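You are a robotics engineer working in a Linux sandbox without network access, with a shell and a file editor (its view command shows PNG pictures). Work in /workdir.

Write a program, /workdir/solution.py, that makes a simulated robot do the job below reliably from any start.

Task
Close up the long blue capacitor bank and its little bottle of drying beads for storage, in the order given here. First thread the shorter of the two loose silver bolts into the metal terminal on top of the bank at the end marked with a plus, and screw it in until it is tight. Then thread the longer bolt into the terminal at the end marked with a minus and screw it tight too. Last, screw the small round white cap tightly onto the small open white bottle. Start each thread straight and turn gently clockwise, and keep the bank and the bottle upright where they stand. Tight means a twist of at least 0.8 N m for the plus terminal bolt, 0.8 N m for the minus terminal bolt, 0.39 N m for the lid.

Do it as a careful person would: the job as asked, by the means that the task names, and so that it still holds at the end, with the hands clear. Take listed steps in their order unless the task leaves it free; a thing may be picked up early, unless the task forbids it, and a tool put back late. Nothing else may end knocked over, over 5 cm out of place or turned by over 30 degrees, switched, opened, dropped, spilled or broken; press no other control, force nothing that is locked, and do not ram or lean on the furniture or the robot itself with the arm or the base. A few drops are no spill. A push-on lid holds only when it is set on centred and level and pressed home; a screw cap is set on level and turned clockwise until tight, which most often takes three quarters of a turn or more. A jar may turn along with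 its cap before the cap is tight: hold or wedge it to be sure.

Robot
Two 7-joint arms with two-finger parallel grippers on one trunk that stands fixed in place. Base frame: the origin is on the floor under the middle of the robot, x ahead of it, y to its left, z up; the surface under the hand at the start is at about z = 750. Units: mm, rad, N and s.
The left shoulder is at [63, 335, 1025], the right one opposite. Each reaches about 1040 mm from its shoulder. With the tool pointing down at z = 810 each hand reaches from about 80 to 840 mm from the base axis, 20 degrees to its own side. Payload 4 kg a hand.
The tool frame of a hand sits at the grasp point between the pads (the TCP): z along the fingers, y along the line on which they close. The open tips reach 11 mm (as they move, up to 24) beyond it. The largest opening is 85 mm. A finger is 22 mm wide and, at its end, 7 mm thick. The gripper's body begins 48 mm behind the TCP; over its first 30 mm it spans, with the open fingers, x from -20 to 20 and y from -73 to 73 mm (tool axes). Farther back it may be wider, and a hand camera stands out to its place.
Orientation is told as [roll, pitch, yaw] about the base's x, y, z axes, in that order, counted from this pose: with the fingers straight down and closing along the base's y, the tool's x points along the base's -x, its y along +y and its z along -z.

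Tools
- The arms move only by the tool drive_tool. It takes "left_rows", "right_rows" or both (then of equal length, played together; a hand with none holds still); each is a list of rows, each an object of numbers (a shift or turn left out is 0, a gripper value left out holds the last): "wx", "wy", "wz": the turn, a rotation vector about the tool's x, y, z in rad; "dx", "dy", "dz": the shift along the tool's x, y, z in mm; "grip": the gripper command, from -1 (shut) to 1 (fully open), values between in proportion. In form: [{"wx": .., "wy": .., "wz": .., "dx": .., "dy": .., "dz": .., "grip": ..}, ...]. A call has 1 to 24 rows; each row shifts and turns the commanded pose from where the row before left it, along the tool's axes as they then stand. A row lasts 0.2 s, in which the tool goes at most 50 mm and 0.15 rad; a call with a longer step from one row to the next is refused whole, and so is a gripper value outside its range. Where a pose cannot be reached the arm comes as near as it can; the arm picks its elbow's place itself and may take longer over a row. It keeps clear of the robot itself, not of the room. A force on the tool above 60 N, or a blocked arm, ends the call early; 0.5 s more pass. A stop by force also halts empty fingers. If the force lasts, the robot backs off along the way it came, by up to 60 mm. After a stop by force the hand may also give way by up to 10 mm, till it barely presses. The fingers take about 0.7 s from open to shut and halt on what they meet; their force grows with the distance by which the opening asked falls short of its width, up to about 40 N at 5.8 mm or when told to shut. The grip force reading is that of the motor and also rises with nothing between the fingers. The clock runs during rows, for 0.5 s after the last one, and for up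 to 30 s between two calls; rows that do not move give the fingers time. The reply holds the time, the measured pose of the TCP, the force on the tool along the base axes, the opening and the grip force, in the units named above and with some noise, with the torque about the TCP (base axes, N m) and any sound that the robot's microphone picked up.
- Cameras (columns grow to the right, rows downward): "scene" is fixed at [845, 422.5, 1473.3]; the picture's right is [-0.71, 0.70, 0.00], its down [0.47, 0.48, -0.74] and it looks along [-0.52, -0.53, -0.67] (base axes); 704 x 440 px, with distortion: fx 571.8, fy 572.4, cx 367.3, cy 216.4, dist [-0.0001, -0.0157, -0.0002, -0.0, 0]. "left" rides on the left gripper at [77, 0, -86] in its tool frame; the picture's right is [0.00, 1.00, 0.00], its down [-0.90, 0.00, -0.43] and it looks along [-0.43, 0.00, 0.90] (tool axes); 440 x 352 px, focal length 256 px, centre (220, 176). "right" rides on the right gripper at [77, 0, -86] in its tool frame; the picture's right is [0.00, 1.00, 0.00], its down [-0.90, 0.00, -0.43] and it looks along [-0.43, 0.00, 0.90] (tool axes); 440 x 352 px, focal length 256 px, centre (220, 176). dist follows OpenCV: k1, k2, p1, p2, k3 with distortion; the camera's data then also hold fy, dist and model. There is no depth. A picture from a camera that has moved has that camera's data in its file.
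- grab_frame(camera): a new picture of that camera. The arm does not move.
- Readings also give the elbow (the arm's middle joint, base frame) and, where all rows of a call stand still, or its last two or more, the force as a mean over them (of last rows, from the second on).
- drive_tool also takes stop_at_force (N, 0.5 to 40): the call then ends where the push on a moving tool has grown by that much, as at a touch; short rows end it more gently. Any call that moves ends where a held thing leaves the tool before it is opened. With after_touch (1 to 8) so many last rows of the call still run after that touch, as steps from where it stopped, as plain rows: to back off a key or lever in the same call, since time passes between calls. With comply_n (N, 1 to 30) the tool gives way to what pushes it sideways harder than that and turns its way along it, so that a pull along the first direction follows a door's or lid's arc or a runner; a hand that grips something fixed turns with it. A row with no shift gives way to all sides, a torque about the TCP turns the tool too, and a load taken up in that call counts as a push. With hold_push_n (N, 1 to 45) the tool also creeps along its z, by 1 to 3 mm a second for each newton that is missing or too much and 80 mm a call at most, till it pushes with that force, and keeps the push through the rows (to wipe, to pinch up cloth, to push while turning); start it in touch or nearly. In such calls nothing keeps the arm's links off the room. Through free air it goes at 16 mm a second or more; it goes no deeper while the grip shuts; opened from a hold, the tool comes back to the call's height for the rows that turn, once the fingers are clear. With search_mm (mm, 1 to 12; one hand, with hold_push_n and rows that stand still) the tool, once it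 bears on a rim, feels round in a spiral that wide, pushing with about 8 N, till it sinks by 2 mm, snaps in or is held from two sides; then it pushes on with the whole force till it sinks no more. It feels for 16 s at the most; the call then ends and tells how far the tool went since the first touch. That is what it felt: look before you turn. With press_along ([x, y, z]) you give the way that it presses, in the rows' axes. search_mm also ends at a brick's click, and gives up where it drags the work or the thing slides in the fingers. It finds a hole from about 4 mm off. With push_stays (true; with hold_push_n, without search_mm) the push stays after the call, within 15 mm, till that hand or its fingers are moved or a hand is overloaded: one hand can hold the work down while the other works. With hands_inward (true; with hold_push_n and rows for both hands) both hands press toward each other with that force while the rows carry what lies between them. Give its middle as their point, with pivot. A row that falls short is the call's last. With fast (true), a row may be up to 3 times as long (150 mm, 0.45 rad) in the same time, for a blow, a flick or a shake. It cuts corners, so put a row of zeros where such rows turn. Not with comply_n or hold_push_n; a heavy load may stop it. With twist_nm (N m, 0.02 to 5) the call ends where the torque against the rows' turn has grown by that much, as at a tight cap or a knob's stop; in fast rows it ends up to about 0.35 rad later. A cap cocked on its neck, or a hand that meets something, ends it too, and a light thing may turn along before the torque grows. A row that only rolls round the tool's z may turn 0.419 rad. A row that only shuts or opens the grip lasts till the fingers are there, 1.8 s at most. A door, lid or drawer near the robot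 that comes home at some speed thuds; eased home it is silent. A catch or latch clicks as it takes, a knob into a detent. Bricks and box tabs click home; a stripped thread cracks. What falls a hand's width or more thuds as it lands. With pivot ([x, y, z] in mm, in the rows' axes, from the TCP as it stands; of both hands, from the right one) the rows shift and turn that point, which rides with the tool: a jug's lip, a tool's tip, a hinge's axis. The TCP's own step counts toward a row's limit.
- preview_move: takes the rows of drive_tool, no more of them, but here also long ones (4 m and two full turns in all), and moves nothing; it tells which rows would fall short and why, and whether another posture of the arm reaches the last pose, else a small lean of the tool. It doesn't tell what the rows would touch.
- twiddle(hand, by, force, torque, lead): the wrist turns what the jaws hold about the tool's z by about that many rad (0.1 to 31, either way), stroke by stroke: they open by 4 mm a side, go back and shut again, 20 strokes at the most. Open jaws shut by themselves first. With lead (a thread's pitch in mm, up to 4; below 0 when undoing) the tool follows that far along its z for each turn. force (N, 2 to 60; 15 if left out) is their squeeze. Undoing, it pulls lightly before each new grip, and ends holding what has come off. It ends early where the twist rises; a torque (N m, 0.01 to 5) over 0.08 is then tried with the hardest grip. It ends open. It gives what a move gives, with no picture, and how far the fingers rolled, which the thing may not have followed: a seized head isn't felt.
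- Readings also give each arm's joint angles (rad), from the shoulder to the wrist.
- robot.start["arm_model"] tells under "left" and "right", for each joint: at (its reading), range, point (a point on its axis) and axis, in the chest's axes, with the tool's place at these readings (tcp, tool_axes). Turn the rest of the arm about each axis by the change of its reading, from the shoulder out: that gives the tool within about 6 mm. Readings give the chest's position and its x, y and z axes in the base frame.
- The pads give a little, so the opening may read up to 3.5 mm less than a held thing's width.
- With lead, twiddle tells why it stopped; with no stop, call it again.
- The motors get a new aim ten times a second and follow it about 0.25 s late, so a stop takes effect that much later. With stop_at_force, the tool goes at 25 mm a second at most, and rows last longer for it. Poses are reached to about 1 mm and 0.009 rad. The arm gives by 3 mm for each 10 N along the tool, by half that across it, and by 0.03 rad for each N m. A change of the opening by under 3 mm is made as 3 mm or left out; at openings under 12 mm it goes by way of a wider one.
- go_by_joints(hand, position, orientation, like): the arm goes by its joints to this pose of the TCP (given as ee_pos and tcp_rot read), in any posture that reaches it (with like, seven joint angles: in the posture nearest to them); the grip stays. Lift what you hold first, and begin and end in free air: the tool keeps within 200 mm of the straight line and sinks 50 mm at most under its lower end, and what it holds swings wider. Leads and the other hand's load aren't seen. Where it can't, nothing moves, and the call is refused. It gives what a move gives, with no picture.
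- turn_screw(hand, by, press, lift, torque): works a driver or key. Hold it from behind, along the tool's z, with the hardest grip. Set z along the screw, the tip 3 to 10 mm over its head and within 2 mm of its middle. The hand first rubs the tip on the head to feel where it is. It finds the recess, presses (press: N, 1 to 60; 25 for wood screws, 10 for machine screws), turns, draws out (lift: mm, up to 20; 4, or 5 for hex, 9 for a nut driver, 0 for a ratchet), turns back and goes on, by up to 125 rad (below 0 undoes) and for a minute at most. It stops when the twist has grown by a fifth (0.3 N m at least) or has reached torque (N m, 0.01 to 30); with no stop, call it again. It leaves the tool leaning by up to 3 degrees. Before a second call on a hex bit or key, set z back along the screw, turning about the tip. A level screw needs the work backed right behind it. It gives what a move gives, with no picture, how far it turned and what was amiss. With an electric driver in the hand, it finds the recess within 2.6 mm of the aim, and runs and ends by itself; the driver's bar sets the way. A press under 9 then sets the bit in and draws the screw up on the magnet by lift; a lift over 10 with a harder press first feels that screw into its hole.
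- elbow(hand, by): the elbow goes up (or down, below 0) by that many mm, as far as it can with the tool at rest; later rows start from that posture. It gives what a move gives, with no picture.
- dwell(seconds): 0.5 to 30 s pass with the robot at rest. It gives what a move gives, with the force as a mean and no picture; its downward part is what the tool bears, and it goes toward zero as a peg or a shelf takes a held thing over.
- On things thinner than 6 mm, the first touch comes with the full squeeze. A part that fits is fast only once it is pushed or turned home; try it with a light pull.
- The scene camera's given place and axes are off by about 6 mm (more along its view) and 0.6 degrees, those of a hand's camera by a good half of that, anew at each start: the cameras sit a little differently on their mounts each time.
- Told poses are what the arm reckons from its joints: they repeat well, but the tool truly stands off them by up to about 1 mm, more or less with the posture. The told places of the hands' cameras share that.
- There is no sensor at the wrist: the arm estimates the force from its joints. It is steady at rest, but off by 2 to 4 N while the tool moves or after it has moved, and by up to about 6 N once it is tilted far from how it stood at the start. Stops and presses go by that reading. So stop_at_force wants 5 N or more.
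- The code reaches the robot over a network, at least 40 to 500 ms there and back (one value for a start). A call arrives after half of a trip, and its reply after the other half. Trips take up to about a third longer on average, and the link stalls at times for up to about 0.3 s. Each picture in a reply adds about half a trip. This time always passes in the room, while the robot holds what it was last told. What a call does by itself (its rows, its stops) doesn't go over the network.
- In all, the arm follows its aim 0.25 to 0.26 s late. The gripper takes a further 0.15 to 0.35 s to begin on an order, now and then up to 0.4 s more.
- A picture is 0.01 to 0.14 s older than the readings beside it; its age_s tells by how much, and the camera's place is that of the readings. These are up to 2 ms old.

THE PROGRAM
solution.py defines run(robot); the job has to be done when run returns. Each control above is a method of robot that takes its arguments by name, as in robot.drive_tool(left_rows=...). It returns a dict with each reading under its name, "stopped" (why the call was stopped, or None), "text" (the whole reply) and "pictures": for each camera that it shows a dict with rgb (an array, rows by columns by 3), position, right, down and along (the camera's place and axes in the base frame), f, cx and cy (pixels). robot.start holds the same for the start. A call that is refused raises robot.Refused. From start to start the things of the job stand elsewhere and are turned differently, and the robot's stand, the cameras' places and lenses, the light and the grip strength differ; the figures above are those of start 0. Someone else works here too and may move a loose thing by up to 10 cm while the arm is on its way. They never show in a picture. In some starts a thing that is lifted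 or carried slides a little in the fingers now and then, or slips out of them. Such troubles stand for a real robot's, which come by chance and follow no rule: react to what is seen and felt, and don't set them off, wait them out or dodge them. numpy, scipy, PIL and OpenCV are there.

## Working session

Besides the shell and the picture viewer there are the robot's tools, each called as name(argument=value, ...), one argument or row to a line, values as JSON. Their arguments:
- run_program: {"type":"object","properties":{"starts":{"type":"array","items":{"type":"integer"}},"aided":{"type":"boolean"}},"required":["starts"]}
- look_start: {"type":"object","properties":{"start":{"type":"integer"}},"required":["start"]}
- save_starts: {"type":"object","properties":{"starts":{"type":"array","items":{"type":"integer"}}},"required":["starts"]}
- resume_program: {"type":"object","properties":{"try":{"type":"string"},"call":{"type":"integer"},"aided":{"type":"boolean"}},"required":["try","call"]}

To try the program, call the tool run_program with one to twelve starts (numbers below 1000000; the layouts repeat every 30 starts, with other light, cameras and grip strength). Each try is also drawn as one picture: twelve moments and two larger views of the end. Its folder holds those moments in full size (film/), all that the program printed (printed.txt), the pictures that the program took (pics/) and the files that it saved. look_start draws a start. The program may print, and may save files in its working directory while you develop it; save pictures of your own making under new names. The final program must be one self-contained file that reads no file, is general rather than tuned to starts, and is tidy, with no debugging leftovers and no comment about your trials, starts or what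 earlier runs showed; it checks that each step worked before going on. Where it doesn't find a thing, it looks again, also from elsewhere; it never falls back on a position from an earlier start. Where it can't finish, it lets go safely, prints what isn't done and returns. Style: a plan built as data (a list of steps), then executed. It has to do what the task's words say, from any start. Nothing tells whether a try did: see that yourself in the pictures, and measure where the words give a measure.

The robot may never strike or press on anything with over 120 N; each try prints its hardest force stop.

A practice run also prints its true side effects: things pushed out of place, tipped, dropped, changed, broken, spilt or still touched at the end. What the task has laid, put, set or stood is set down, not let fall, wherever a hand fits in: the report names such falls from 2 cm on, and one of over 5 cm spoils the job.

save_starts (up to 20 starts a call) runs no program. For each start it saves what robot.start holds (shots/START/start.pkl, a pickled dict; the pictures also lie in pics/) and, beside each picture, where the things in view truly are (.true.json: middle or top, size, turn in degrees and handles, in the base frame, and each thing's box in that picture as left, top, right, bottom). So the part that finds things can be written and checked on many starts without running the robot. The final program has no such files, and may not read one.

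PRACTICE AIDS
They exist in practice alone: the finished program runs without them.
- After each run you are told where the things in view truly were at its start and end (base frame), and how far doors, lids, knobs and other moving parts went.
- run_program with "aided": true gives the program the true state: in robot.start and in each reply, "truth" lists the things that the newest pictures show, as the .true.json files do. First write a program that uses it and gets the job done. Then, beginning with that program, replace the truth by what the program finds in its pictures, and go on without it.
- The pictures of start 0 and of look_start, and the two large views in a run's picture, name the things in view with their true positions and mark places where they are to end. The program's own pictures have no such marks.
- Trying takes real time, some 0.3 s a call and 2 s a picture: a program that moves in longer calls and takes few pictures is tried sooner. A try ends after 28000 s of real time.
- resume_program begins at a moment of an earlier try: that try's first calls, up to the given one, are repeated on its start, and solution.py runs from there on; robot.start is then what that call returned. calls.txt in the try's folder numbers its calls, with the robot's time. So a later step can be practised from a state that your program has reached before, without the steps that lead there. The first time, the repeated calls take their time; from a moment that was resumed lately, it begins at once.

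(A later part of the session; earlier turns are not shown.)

```bash
cd /workdir/dev && wc -l *.py && cat p_head.py p_see.py
```

```text
   52 base0.py
    8 common.py
   16 d_truth.py
   26 e1.py
   14 e10.py
   19 e11.py
    4 e12.py
   26 e13.py
   31 e14.py
   31 e2.py
   30 e20.py
   18 e21.py
   16 e3.py
    5 e4.py
   12 e5.py
   20 e6.py
   25 e7.py
   23 e8.py
   16 e9.py
   29 kin0.py
   23 m1.py
    9 m2.py
    8 mont.py
  172 p_arm.py
   43 p_fit.py
   70 p_head.py
   80 p_job.py
  125 p_see.py
   26 t1.py
   32 vis0.py
 1009 total
"""Screw two bolts into a capacitor bank and a cap onto a bottle. Units: mm, rad, N, N m."""
import functools

import cv2
import numpy as np
from scipy.optimize import least_squares
from scipy.spatial.transform import Rotation

TABLE = 750.0
BANK_TOP, BANK_RADIUS = TABLE + 140.0, 31.0
TERMINAL_Z, TERMINAL_RADIUS, TERMINAL_SPAN = TABLE + 143.0, 11.0, 326.0
BOLT_LENGTH = {"short bolt": 52.0, "long bolt": 68.0}
WASHER_UP, WASHER_RADIUS, FLANGE_RADIUS = 9.3, 14.0, 9.0
PITCH, THREAD_DEPTH = 1.25, 8.0
CAP_HEIGHT, CAP_RADIUS = 12.0, 15.3
MOUTH_Z, MOUTH_AXES = TABLE + 64.0, (10.5, 7.0)

FINGERTIP, PAD_HALF_WIDTH, CAMERA_OFFSET, WRIST_BACK = 23.5, 11.0, 77.0, 310.0
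UP = np.array([0.0, 0.0, 1.0])
QUARTER = np.pi / 2


class Setback(Exception):
    """A step did not work out; it may be tried again."""


def turn(vector):
    return Rotation.from_rotvec(vector).as_matrix()


def turn_of(matrix):
    return Rotation.from_matrix(matrix).as_rotvec()


def heading(angle):
    angle = np.asarray(angle, float)
    return np.stack([np.cos(angle), np.sin(angle), 0 * angle], -1)


def bearing(vector):
    return np.arctan2(vector[1], vector[0])


def at_height(point, z):
    return np.array([point[0], point[1], z], float)


def apart(a, b):
    return np.hypot(a[0] - b[0], a[1] - b[1])


def wrap(angle):
    return (angle + np.pi) % (2 * np.pi) - np.pi


def ramp(value, zero, one):
    return np.clip((value - zero) / (one - zero), 0, 1)


def rigid(matrix):
    u, _, vt = np.linalg.svd(np.array(matrix, float))
    return u @ vt


def pointing(angle, dip=QUARTER):
    """Tool axes that point along a bearing, dip below level, with the camera above or ahead."""
    x = np.sin(dip) * heading(angle) + np.cos(dip) * UP
    z = np.cos(dip) * heading(angle) - np.sin(dip) * UP
    return np.stack([x, np.cross(z, x), z], -1)


class View:
    """A hand camera's picture; error is that camera's mounting error in its own axes."""

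    def __init__(self, picture, error=np.zeros(6)):
        self.picture = picture
        self.rgb = np.asarray(picture["rgb"], np.float32)
        axes = rigid([picture["right"], picture["down"], picture["along"]])
        self.place = np.array(picture["position"], float) + error[:3] @ axes
        self.axes = turn(error[3:]) @ axes
        self.focal, self.middle = picture["f"], np.array([picture["cx"], picture["cy"]])

    def project(self, points):
        local = (points - self.place) @ self.axes.T
        return local[..., :2] / np.maximum(local[..., 2:], 1.0) * self.focal + self.middle

    def on_plane(self, pixel, z):
        ray = np.append((pixel - self.middle) / self.focal, 1.0) @ self.axes
        return self.place + ray * (z - self.place[2]) / ray[2]

    def sees(self, points, margin=2):
        pixels = self.project(points)
        return ((pixels > margin) & (pixels < np.array(self.rgb.shape[1::-1]) - 1 - margin)).all(-1)

    def colours(self, points):
        pixels = self.project(points).astype(np.float32)
        found = cv2.remap(self.rgb, pixels, None, cv2.INTER_CUBIC, borderMode=cv2.BORDER_REPLICATE)
        return found.clip(0, 255)

    def pixel_size(self, point):
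        return np.linalg.norm(point - self.place) / self.focal


class Patch:
    """A view redrawn as from straight above, true to scale at the height of centre."""

    def __init__(self, view, centre, half, step):
        self.step = step
        span = np.arange(-round(half / step), round(half / step) + 1) * step
        self.points = np.dstack([*np.meshgrid(span, span), np.zeros((len(span),) * 2)]) + centre
        self.rgb, self.seen = view.colours(self.points), view.sees(self.points)
        self.grey = self.rgb.mean(-1) + 4
        self.pixel = max(view.pixel_size(at_height(view.place, centre[2])), 0.8)
        tone = cv2.GaussianBlur(np.sqrt(self.rgb + 4), (0, 0), max(0.6 * self.pixel / step, 0.7))
        down, right = np.gradient(tone, step / self.pixel, axis=(0, 1))
        slope = right + 1j * down
        strongest = cv2.dilate((abs(slope) ** 2).sum(-1), np.ones((2 * round(self.pixel / step) + 1,) * 2))
        self.edges = (slope ** 2).sum(-1) / (strongest + 0.04) * self.seen

    def follows(self, a, b, angle):
        t = np.linspace(0, 2 * np.pi, 256, endpoint=False)
        rim = (a * np.cos(t) + 1j * b * np.sin(t)) * np.exp(1j * angle) / self.step
        normal = np.exp(2j * (angle + np.arctan2(a * np.sin(t), b * np.cos(t))))
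        half = int(a / self.step) + 1
        kernel = np.zeros((2 * half + 1,) * 2, np.complex64)
        np.add.at(kernel, (np.rint(rim.imag).astype(int) + half, np.rint(rim.real).astype(int) + half), normal / len(t))
        return sum(cv2.filter2D(part(self.edges).astype(np.float32), -1, part(kernel).copy()) for part in (np.real, np.imag))

    def outline(self, a, b=None, angle=0.0):
        """How well an edge follows an ellipse about each point, and none runs just outside it."""
        b, gap = b or a, 2.5 * self.pixel
        return self.follows(a, b, angle) - 0.7 * self.follows(a + gap, b + gap, angle).clip(0)

    def mean(self, values, outer, inner=-1.0):
        span = np.arange(-int(outer / self.step), int(outer / self.step) + 1) * self.step
        radius = np.hypot(*np.meshgrid(span, span))
        kernel = ((radius <= outer) & (radius > inner)).astype(np.float32)
        return cv2.filter2D(values.astype(np.float32), -1, kernel / kernel.sum())

    def roughness(self, outer, inner=-1.0):
        mean = self.mean(self.grey, outer, inner)
        return np.sqrt(np.maximum(self.mean(self.grey ** 2, outer, inner) / mean ** 2 - 1, 0))

    def blue(self):
        return self.rgb[..., 2] > 1.25 * self.rgb[..., :2].max(-1) + 4

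    def plain(self):
        return self.rgb.min(-1) + 12 > 0.45 * self.rgb.max(-1)

    def peaks(self, score, least):
        size = 2 * int(12 / self.step) + 1
        top = (score > least) & (score >= cv2.dilate(score, np.ones((size, size), np.uint8)))
        return sorted(zip(score[top], self.points[top]), key=lambda peak: -peak[0])


def on_table(patch):
    return ramp(patch.mean(patch.plain() & (patch.grey > 0.3 * np.median(patch.grey)), 27, 18), 0.5, 0.8)


def terminal_score(layer):
    patch = layer(TERMINAL_Z)
    blue = patch.blue()
    return (patch.outline(TERMINAL_RADIUS) * ramp(patch.mean(blue, 26, 14), 0.1, 0.35)
            * ramp(patch.mean(blue, 9), 0.7, 0.3))


def bolt_score(layer, length):
    foot, head = layer(TABLE + WASHER_UP), layer(TABLE + length - 5)
    flange = cv2.dilate(head.outline(FLANGE_RADIUS - 0.4), np.ones((3, 3))) * ramp(head.roughness(8), 0.03, 0.08)
    return np.sqrt(foot.outline(WASHER_RADIUS).clip(0) * flange.clip(0)) * on_table(foot) * ramp(head.mean(head.plain(), 8), 0.5, 0.8)


def cap_score(layer):
    patch = layer(TABLE + CAP_HEIGHT)
    lighter = patch.mean(patch.grey, 12) / patch.mean(patch.grey, 21, 17)
    return (patch.outline(CAP_RADIUS) * ramp(patch.roughness(11), 0.13, 0.07) * on_table(patch)
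            * patch.mean(patch.plain(), 12) * ramp(lighter, 0.85, 1.0))


def mouth_score(layer):
    patch = layer(MOUTH_Z)
    oval = np.max([patch.outline(*MOUTH_AXES, angle) for angle in np.arange(8) * np.pi / 8], 0)
    darker = patch.mean(patch.grey, 5) / patch.mean(patch.grey, 15, 11.5)
    return (oval * ramp(darker, 0.6, 0.35) * ramp(patch.roughness(16, 12), 0.45, 0.25)
            * ramp(patch.mean(patch.plain(), 16, 11), 0.6, 0.9))


KINDS = {
    "terminal": (terminal_score, TERMINAL_Z),
    "short bolt": (lambda layer: bolt_score(layer, 52), TABLE + WASHER_UP),
    "long bolt": (lambda layer: bolt_score(layer, 68), TABLE + WASHER_UP),
    "cap": (cap_score, TABLE + CAP_HEIGHT),
    "bottle": (mouth_score, MOUTH_Z),
}
```

```bash
cd /workdir/dev && cat p_fit.py p_arm.py
```

```text
def fit_outline(view, guess, search, a, b=None):
    """Centre, turn and quality of the level circle or ellipse that is seen near guess."""
    patch = Patch(view, guess, search + a + 6, 0.4)
    near = np.linalg.norm(patch.points - guess, axis=-1) <= search
    angles = np.arange(12) * np.pi / 12 if b else [0.0]
    scores = np.array([patch.outline(a, b, angle) * near for angle in angles])
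    best = np.unravel_index(scores.argmax(), scores.shape)
    centre, angle, grown = patch.points[best[1:]].copy(), angles[best[0]], 0.0
    t = np.linspace(0, 2 * np.pi, 120, endpoint=False)
    for reach in (1.8, 1.2):
        rim = np.c_[a * np.cos(t), (b or a) * np.sin(t), 0 * t] @ turn(angle * UP).T
        normal = heading(angle + np.arctan2(a * np.sin(t), (b or a) * np.cos(t)))
        offsets = grown + np.linspace(-reach, reach, 41) * patch.pixel
        profile = view.colours(centre + rim[:, None] + normal[:, None] * offsets[:, None])
        slope = np.linalg.norm(np.gradient(cv2.GaussianBlur(profile, (0, 0), 3, sigmaY=1), axis=1), axis=-1)
        edge = slope.argmax(1)
        side_wall = normal @ (view.place - centre) > 0.12 * (view.place[2] - centre[2]) + 0.25 * apart(view.place, centre)
        used = (edge > 3) & (edge < 37) & ~side_wall
        if used.sum() < 20:
            return centre, angle, 0.0
        model = np.c_[normal[:, :2], np.ones(len(t)), np.cross(rim, normal)[:, 2]][used]
        prior = np.array([0.0, 0.0, 1.0, 1.0])
        fit = least_squares(lambda x: np.r_[model @ x - offsets[edge[used]], prior * x],
                            np.zeros(4), loss="cauchy", f_scale=0.2 * patch.pixel)
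        centre[:2] += fit.x[:2]
        grown, angle = fit.x[2], angle + fit.x[3]
    agreeing = (abs(fit.fun[:-4]) < 0.35 * patch.pixel).sum() / (~side_wall).sum()
    fit_outline.last = (grown, scores.max())
    return centre, angle, agreeing * ramp(scores.max(), 0.1, 0.25)


def mount_error(views, centres):
    """The camera's mounting error from several sightings of one point, and the misfit left."""
    pixels = [view.project(centre) for view, centre in zip(views, centres)]

    def misfit(x):
        seen = [View(view.picture, x[:6]).on_plane(pixel, centres[0][2])[:2] for view, pixel in zip(views, pixels)]
        return np.r_[np.ravel(seen - x[6:]), x[:3] / 25, x[3:6] / 0.05]

    fit = least_squares(misfit, np.r_[np.zeros(6), centres[0][:2]], loss="soft_l1", f_scale=0.3, x_scale="jac")
    return fit.x[:6], at_height(fit.x[6:], centres[0][2]), abs(fit.fun[:-6]).max()


HAND_BALLS = np.array(
    [(0, y, z, r) for y, z, r in [(26, -28, 16), (-26, -28, 16), (50, -62, 17), (-50, -62, 17), (0, -62, 20)]]
    + [(30 * np.cos(t), 30 * np.sin(t), -92, 13) for t in np.arange(6) * np.pi / 3]
    + [(0, 0, -125, 42), (80, 0, -100, 24), (0, 0, -175, 46), (55, 0, -160, 30)], float)


def clearance(balls, posts):
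    """Least gap between balls (x, y, z, radius) and the table or upright posts and walls."""
    gap = balls[..., 2] - TABLE
    for start, end, radius, top in posts:
        along, offset = np.subtract(end, start)[:2], balls[..., :2] - start[:2]
        share = np.clip(offset @ along / (along @ along + 1e-9), 0, 1)
        beside = np.linalg.norm(offset - share[..., None] * along, axis=-1) - radius
        above = balls[..., 2] - top
        gap = np.minimum(gap, np.where((beside > 0) & (above > 0), np.hypot(beside, above), np.maximum(beside, above)))
    return (gap - balls[..., 3]).min(-1)


def hand_balls(position, axes):
    centres = position[..., None, :] + HAND_BALLS[:, :3] @ np.swapaxes(axes, -1, -2)
    return np.concatenate([centres, np.broadcast_to(HAND_BALLS[:, 3:], centres.shape[:-1] + (1,))], -1)


def roll_pitch_yaw(axes):
    return Rotation.from_matrix(axes @ np.diag([-1.0, 1.0, -1.0])).as_euler("xyz").tolist()


def row(shift=(0, 0, 0), rotation=(0, 0, 0)):
    return dict(zip(("dx", "dy", "dz", "wx", "wy", "wz"), map(float, (*shift, *rotation))))


def grip_row(opening):
    return {"grip": float(np.clip(opening / 42.5 - 1, -1, 1))}


class Link:
    """The line to the robot, with the newest readings."""

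    def __init__(self, robot):
        self.robot, self.readings = robot, robot.start

    def call(self, tool, **arguments):
        self.readings = getattr(self.robot, tool)(**arguments)
        return self.readings

    def drive(self, rows, **options):
        """Play rows ({arm: rows}); tells whether the call was stopped early."""
        count = max(map(len, rows.values()))
        for first in range(0, count, 24):
            part = {f"{arm.name}_rows": (own + [{}] * (count - len(own)))[first:first + 24] for arm, own in rows.items()}
            if self.call("drive_tool", **part, **options)["stopped"]:
                return True
        return False


class Arm:
    """One arm with its joint model, its gripper and its camera."""

    def __init__(self, link, name):
        self.link, self.name, self.camera_error = link, name, np.zeros(6)
        start = link.robot.start
        model, chest, axes = start["arm_model"][name], np.array(start["chest position"]), np.array(start["chest axes"])
        self.rest, self.limits = np.array(model["at"]), np.array(model["range"]).T
        self.pivots, self.hinges = np.array(model["point"]) @ axes + chest, np.array(model["axis"]) @ axes
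        self.rest_tcp, self.rest_axes = np.array(model["tcp"]) @ axes + chest, rigid(np.array(model["tool_axes"]) @ axes).T
        self.shoulder, self.spin = self.pivots[1], np.sign(self.hinges[6] @ self.rest_axes[:, 2])

    def read(self, what):
        return np.array(self.link.readings[f"{self.name}_{what}"], float)

    @property
    def position(self):
        return self.read("ee_pos")

    @property
    def axes(self):
        return Rotation.from_euler("xyz", self.read("tcp_rot")).as_matrix() @ np.diag([-1.0, 1.0, -1.0])

    @property
    def opening(self):
        return float(self.read("opening"))

    def view(self):
        return View(self.link.robot.grab_frame(camera=self.name)["pictures"][self.name], self.camera_error)

    def facing(self, point):
        return bearing(point - self.shoulder)

    def stretch(self, position, axes):
        return np.linalg.norm(position - WRIST_BACK * axes[..., 2] - self.shoulder, axis=-1)

    def frames(self, joints):
        """TCP, tool axes, joint pivots and joint hinges for each row of joint angles."""
        rotation, shift, pivots, hinges = np.eye(3)[None], np.zeros((len(joints), 3)), [], []
        for pivot, hinge, angles in zip(self.pivots, self.hinges, (joints - self.rest).T):
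            pivots.append(rotation @ pivot + shift)
            rotation = rotation @ turn(np.outer(angles, hinge))
            hinges.append(rotation @ hinge)
            shift = pivots[-1] - rotation @ pivot
        return rotation @ self.rest_tcp + shift, rotation @ self.rest_axes, np.stack(pivots, 1), np.stack(hinges, 1)

    def solve(self, positions, axes, joints, rounds=40):
        """Joint angles that reach the poses from the given ones, and which of them do."""
        for _ in range(rounds):
            tcp, tool, pivots, hinges = self.frames(joints)
            error = np.c_[(positions - tcp) / 400, turn_of(axes @ np.swapaxes(tool, 1, 2))]
            moves = np.concatenate([np.cross(hinges, tcp[:, None] - pivots) / 400, hinges], -1)
            step = (moves @ np.linalg.solve(np.swapaxes(moves, 1, 2) @ moves + 0.002 * np.eye(6), error[..., None]))[..., 0]
            step /= np.maximum(abs(step).max(1, keepdims=True) / 0.4, 1)
            joints = np.clip(joints + step, self.limits[0] + 0.1, self.limits[1] - 0.1)
        return joints, abs(error).max(1) < 0.004

    def link_balls(self, joints):
        """Balls that fill the upper arm, the forearm and the wrist."""
        pivots = self.frames(joints)[2]
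        centres = np.stack([pivots[:, i] + share * (pivots[:, j] - pivots[:, i])
                            for i, j, count in ((1, 3, 6), (3, 5, 5), (5, 6, 3)) for share in np.arange(count) / count], 1)
        return np.concatenate([centres, np.full(centres.shape[:-1] + (1,), 50.0)], -1)

    def rows_to(self, position, axes, step=40.0):
        """Rows for a straight move; the wrist rolls the way that its last joint allows."""
        start, now = self.position, self.axes
        change = now.T @ axes
        roll = np.arctan2(change[1, 0] - change[0, 1], change[0, 0] + change[1, 1])
        swing = turn_of(change @ turn(-roll * UP))
        last = self.read("joint angles")[6] + self.spin * (roll - now[2, 2] * wrap(self.facing(position) - self.facing(start)))
        roll += self.spin * (wrap(last) - last)
        count = int(max(np.linalg.norm(position - start) / step, np.hypot(roll, np.linalg.norm(swing)) / 0.14)) + 1
        path = [now @ turn(swing * i / count) @ turn(roll * UP * i / count) for i in range(count + 1)]
        return [row(a.T @ (position - start) / count, turn_of(a.T @ b)) for a, b in zip(path, path[1:])]

    def rows_about(self, point, angle, sink=0.0, step=0.14):
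        """Rows that turn the tool clockwise about the upright line through point."""
        count = int(abs(angle) / step) + 1
        offset = self.position - point
        shift = turn(-angle / count * UP) @ offset - offset - sink / count * UP
        return [row(shift @ self.axes, -angle / count * UP @ self.axes)] * count

    def drive(self, rows, **options):
        return self.link.drive({self: rows}, **options)

    def move(self, position, axes=None, step=40.0, within=None, **options):
        """Go straight to a pose; with within, correct until the TCP is that near."""
        axes = self.axes if axes is None else axes
        for _ in range(4):
            if self.drive(self.rows_to(position, axes, step) + [{}], **options):
                raise Setback(f"the {self.name} hand met something on its way")
            miss = np.linalg.norm(self.position - position)
            if miss < (within or 4.0):
                break
        if miss > 8:
            raise Setback(f"the {self.name} hand cannot reach {np.round(position)}")

    def lower(self, most, force=5.0):
        """Go down until the tool touches something; tells whether it did."""
        return self.drive([row(-UP @ self.axes)] * int(np.ceil(most)), stop_at_force=force)

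    def grip(self, opening):
        self.drive([grip_row(opening), {}, {}])
        return self.opening

    def swing_to(self, position, axes, joints):
        """Change over to a planned posture in free air; tells whether the robot did."""
        try:
            self.link.call("go_by_joints", hand=self.name, position=position.tolist(),
                           orientation=roll_pitch_yaw(axes), like=joints.tolist())
        except self.link.robot.Refused as reason:
            print(f"The {self.name} arm cannot swing over: {reason}")
            return False
        return np.linalg.norm(self.position - position) < 15
```

```bash
cd /workdir/dev && cat p_job.py d_truth.py e21.py e14.py
```

```text
def say(*a):
    print(*[np.round(x, 2).tolist() if isinstance(x, np.ndarray) else round(float(x), 2) if isinstance(x, float) else x for x in a])


class Job:
    def __init__(self, robot):
        self.link = Link(robot)
        self.left, self.right = self.arms = Arm(self.link, "left"), Arm(self.link, "right")
        self.places, self.mounted, self.bottle_turn = {}, {}, 0.0

    def posts(self, without=()):
        """What stands on the table, as upright posts and walls: start, end, radius, top."""
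        sizes = {name: (WASHER_RADIUS, TABLE + length) for name, length in BOLT_LENGTH.items()}
        sizes.update(cap=(CAP_RADIUS, TABLE + CAP_HEIGHT), bottle=(21.0, MOUTH_Z))
        posts = [(self.places["plus"], self.places["minus"], BANK_RADIUS, TERMINAL_Z)]
        for name, (radius, top) in sizes.items():
            if name in self.mounted and name not in without:
                posts.append((self.places[self.mounted[name]],) * 2 + (radius, top + TERMINAL_Z - TABLE))
            elif name in self.places and name not in without:
                posts.append((self.places[name],) * 2 + (radius, top))
        return posts

    def floor(self, start, end, hanging=0.0):
        """The lowest TCP height at which an upright hand passes from start to end."""
        path = np.c_[np.linspace(start[:2], end[:2], 20), np.full(20, TABLE + 1000), np.zeros(20)]
        tops = [top for a, b, radius, top in self.posts() if clearance(path, [(a, b, radius, np.inf)]) < 110]
        return max(tops + [TABLE + 70]) + FINGERTIP + hanging + 15

    def travel(self, arm, position, axes, hanging=0.0, **options):
        """Up, across and down."""
        height = self.floor(arm.position, position, hanging)
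        if arm.position[2] < height - 3:
            arm.move(at_height(arm.position, height))
        if position[2] < height - 3:
            arm.move(at_height(position, height), axes)
        arm.move(position, axes, **options)

    def park(self, arm):
        place = np.array([330.0, 1.45 * arm.shoulder[1], 1100.0])
        if apart(arm.position, place) > 20:
            self.travel(arm, place, pointing(arm.facing(place)))

    def other(self, arm):
        return self.right if arm is self.left else self.left

    def survey(self):
        self.views = [View(self.link.robot.start["pictures"][arm.name]) for arm in self.arms]
        for places in [((330, 300), (330, -40)), ((330, 100), (330, -290)), ((500, 260), (500, -160))]:
            self.link.drive({arm: arm.rows_to(at_height(place, 1100), pointing(np.pi)) + [{}] * 2
                             for arm, place in zip(self.arms, places)})
            self.views += [arm.view() for arm in self.arms]

    def calibrate(self, name):
        arm = getattr(self, name)
        self.park(self.other(arm))
        cap, views, centres = self.places["cap"], [], []
        for side, back, aside, rise in [(1, 60, 0, 130), (1, 10, -60, 0), (1, 10, 60, 0), (-1, 10, -60, 0), (-1, 10, 60, 0), (-1, 60, 0, 130)]:
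            axes = pointing(arm.facing(cap) + side * QUARTER)
            place = cap - axes @ [back, aside, 0]
            self.travel(arm, at_height(place, TABLE + 185 + rise), axes)
            views.append(arm.view())
            centre, _, quality = fit_outline(views[-1], cap, 25, CAP_RADIUS)
            say("  cal", centre, quality, fit_outline.last[0])
            if quality < 0.4:
                raise Setback("the cap is not where it was")
            centres.append(centre)
        error, cap, misfit = mount_error(views, centres)
        say("CAL", name, error * [1, 1, 1, 1000, 1000, 1000], cap, misfit)
        if misfit > 1.0:
            raise Setback("the sightings of the cap disagree")
        arm.camera_error, self.places["cap"] = error, cap

    def look_down(self, arm, point, hanging=0.0, angle=None):
        """A picture from straight above point."""
        angle = arm.facing(point) if angle is None else angle
        place = point - CAMERA_OFFSET * heading(angle)
        self.travel(arm, at_height(place, self.floor(place, point, hanging)), pointing(angle), hanging)
        return arm.view()

import pickle
def truth_places(job):
    T={}
    for t in job.link.robot.start.get('truth',[]): T[t['name']]=t
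    for o in job.raw:
        for t in o.get('truth',[]): T[t['name']]=t
    b=T['supercapacitor bank']; u=heading(np.radians(b['yaw'])); c=np.array(b['centre'])
    job.places={'plus':at_height(c-159.2*u,893),'minus':at_height(c+166.8*u,893),'short bolt':at_height(T['plus terminal bolt']['centre'],759.3),'long bolt':at_height(T['minus terminal bolt']['centre'],759.3),'cap':at_height(T['lid']['centre'],762),'bottle':at_height(T['silica gel bottle']['centre'],814)}
    return T
def hook(job,robot):
    job.raw=[]; g=robot.grab_frame
    class P:
        def __getattr__(s,k): return getattr(robot,k)
        def grab_frame(s,camera):
            o=g(camera=camera); job.raw.append(o); return o
    job.link.robot=P()
def st(arm,tag): say(tag,arm.position,'yaw',np.degrees(arm.read('tcp_rot')),'F',arm.read('contact_force'),'T',arm.read('wrist_torque'),arm.opening,(arm.link.readings['stopped'] or '')[:40], [l for l in arm.link.readings['text'].split('\n') if 'ound' in l or 'hear' in l])
def run(robot):
    job=Job(robot); hook(job,robot); job.survey(); T=truth_places(job)
    job.calibrate('right'); arm=job.right
    p=job.places['short bolt']; ax=pointing(arm.facing(p))
    job.travel(arm,at_height(p,850),ax,within=1); c,_,q=fit_outline(arm.view(),p,20,14); say('bolt',c,q)
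    arm.grip(28); arm.move(at_height(c,835),ax,within=0.4); c,_,q=fit_outline(arm.view(),c,5,14); say('bolt',c,q)
    arm.move(at_height(c,821.3),ax,step=5,within=0.35); st(arm,'at'); arm.grip(0); st(arm,'grip')
    c,_,q=fit_outline(arm.view(),c,5,14); g=(c-arm.position)@arm.axes; say('held',c,q,g)
    t=job.places['plus']; ax=pointing(arm.facing(t)+QUARTER)
    job.travel(arm,at_height(t-45*ax[:,0],985),ax,hanging=48,within=1); st(arm,'hover')
    v=arm.view(); c,_,q=fit_outline(v,arm.position+arm.axes@g,8,14); say('held',q,(c-arm.position)@arm.axes)
    t,_,q=fit_outline(v,t,15,11); say('term',t,q)
    ax=pointing(arm.facing(t)-QUARTER); arm.move(at_height(t-45*ax[:,0],985),ax,within=1)
    v=arm.view(); c,_,q=fit_outline(v,arm.position+arm.axes@g,8,14); say('held',q,(c-arm.position)@arm.axes)
    t2,_,q=fit_outline(v,t,15,11); say('term',t2,q)
    ax=pointing(arm.facing(t)+QUARTER); arm.move(at_height(t,975),ax,within=0.4); st(arm,'ready')
    say('ERR',job.right.camera_error*1000)
def run(robot):
    b=B(robot); st=dict(robot.start)
    L=Arm(st,'left'); c=np.array([608.7,-207.8,894.])
    az=np.radians(10); g=np.radians(10); R=side(az,g); u=np.array([np.cos(az),np.sin(az),0])
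    corner=c+u*6+[0,0,-2.8]; p=corner-R@[-11,0,23.5]
    pre=p-u*70+[0,0,25]
    q=L.best(pre,R); print(q,L.fk(q)[2][3])
    RA=rotz(az-np.pi/2)@R0
    b.call('drive_tool',right_rows=[{'grip':-0.1}])
    b.move('right',[608.7,-207.8,985],RA,step=10)
    b.call('go_by_joints',show='left',hand='left',position=list(pre+[0,0,60]),orientation=list(rpy_of(R)),like=list(q))
    b.move('left',pre,R,grip=0.0); b.pic('left','pre'); b.pic('scene','s0')
    b.move('left',p+[0,0,6],R,step=10,stop_at_force=10); b.pic('left','near')
    b.call('drive_tool',show='left',left_rows=b.rows('left',b.pose('left')[0]-[0,0,12],R,1),stop_at_force=6)
    b.move('left',b.pose('left')[0]+[0,0,1],R)
    b.grip('left',-1); b.pic('left','grip'); b.pic('right','r2')
    b.move('right',[608.7,-207.8,925],RA,step=4,stop_at_force=6); b.show('left'); b.pic('left','a925')
    b.call('drive_tool',show='right',right_rows=[{'dz':1}]*20,stop_at_force=6); b.show('left');b.pic('left','atouch')
    b.move('right',b.pose('right')[0]+[0,0,1],RA); b.show('left')
    b.grip('right',-1); b.show('left'); b.pic('left','agrip'); b.pic('right','ragrip'); b.pic('scene','s1')
    def row(h,d):
        p,R=b.pose(h); w=R.T@[0,0,-d]; s=R.T@((rotz(-d)-np.eye(3))@(p-c))
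        return dict(zip(['wx','wy','wz','dx','dy','dz'],map(float,[*w,*s])))
    def tz(h): return b.last[h+'_wrist_torque'][2]+np.cross(b.pose(h)[0]-c,b.last[h+'_contact_force'])[2]/1000
    def rep():
        o=robot.grab_frame(camera='right'); T={t['name']:t for t in o['truth']}
        print('Tl %.2f Tr %.2f sum %.2f'%(tz('left'),tz('right'),tz('left')+tz('right')),'yaw',b.last['left_tcp_rot'][2],b.last['right_tcp_rot'][2],'F',b.last['left_contact_force'],b.last['right_contact_force'],'op',b.last['left_opening'],b.last['right_opening'],[(T[n]['yaw'],T[n]['centre']) for n in('plus terminal bolt','supercapacitor bank') if n in T],b.last['stopped'])
    rep()
    for i in range(14):
        b.call('drive_tool',left_rows=[row('left',0.02)]*2,right_rows=[row('right',0.02)]*2); rep()
    b.call('drive_tool',left_rows=[{'grip':-0.1}],right_rows=[{'grip':-0.1}]); rep()
```

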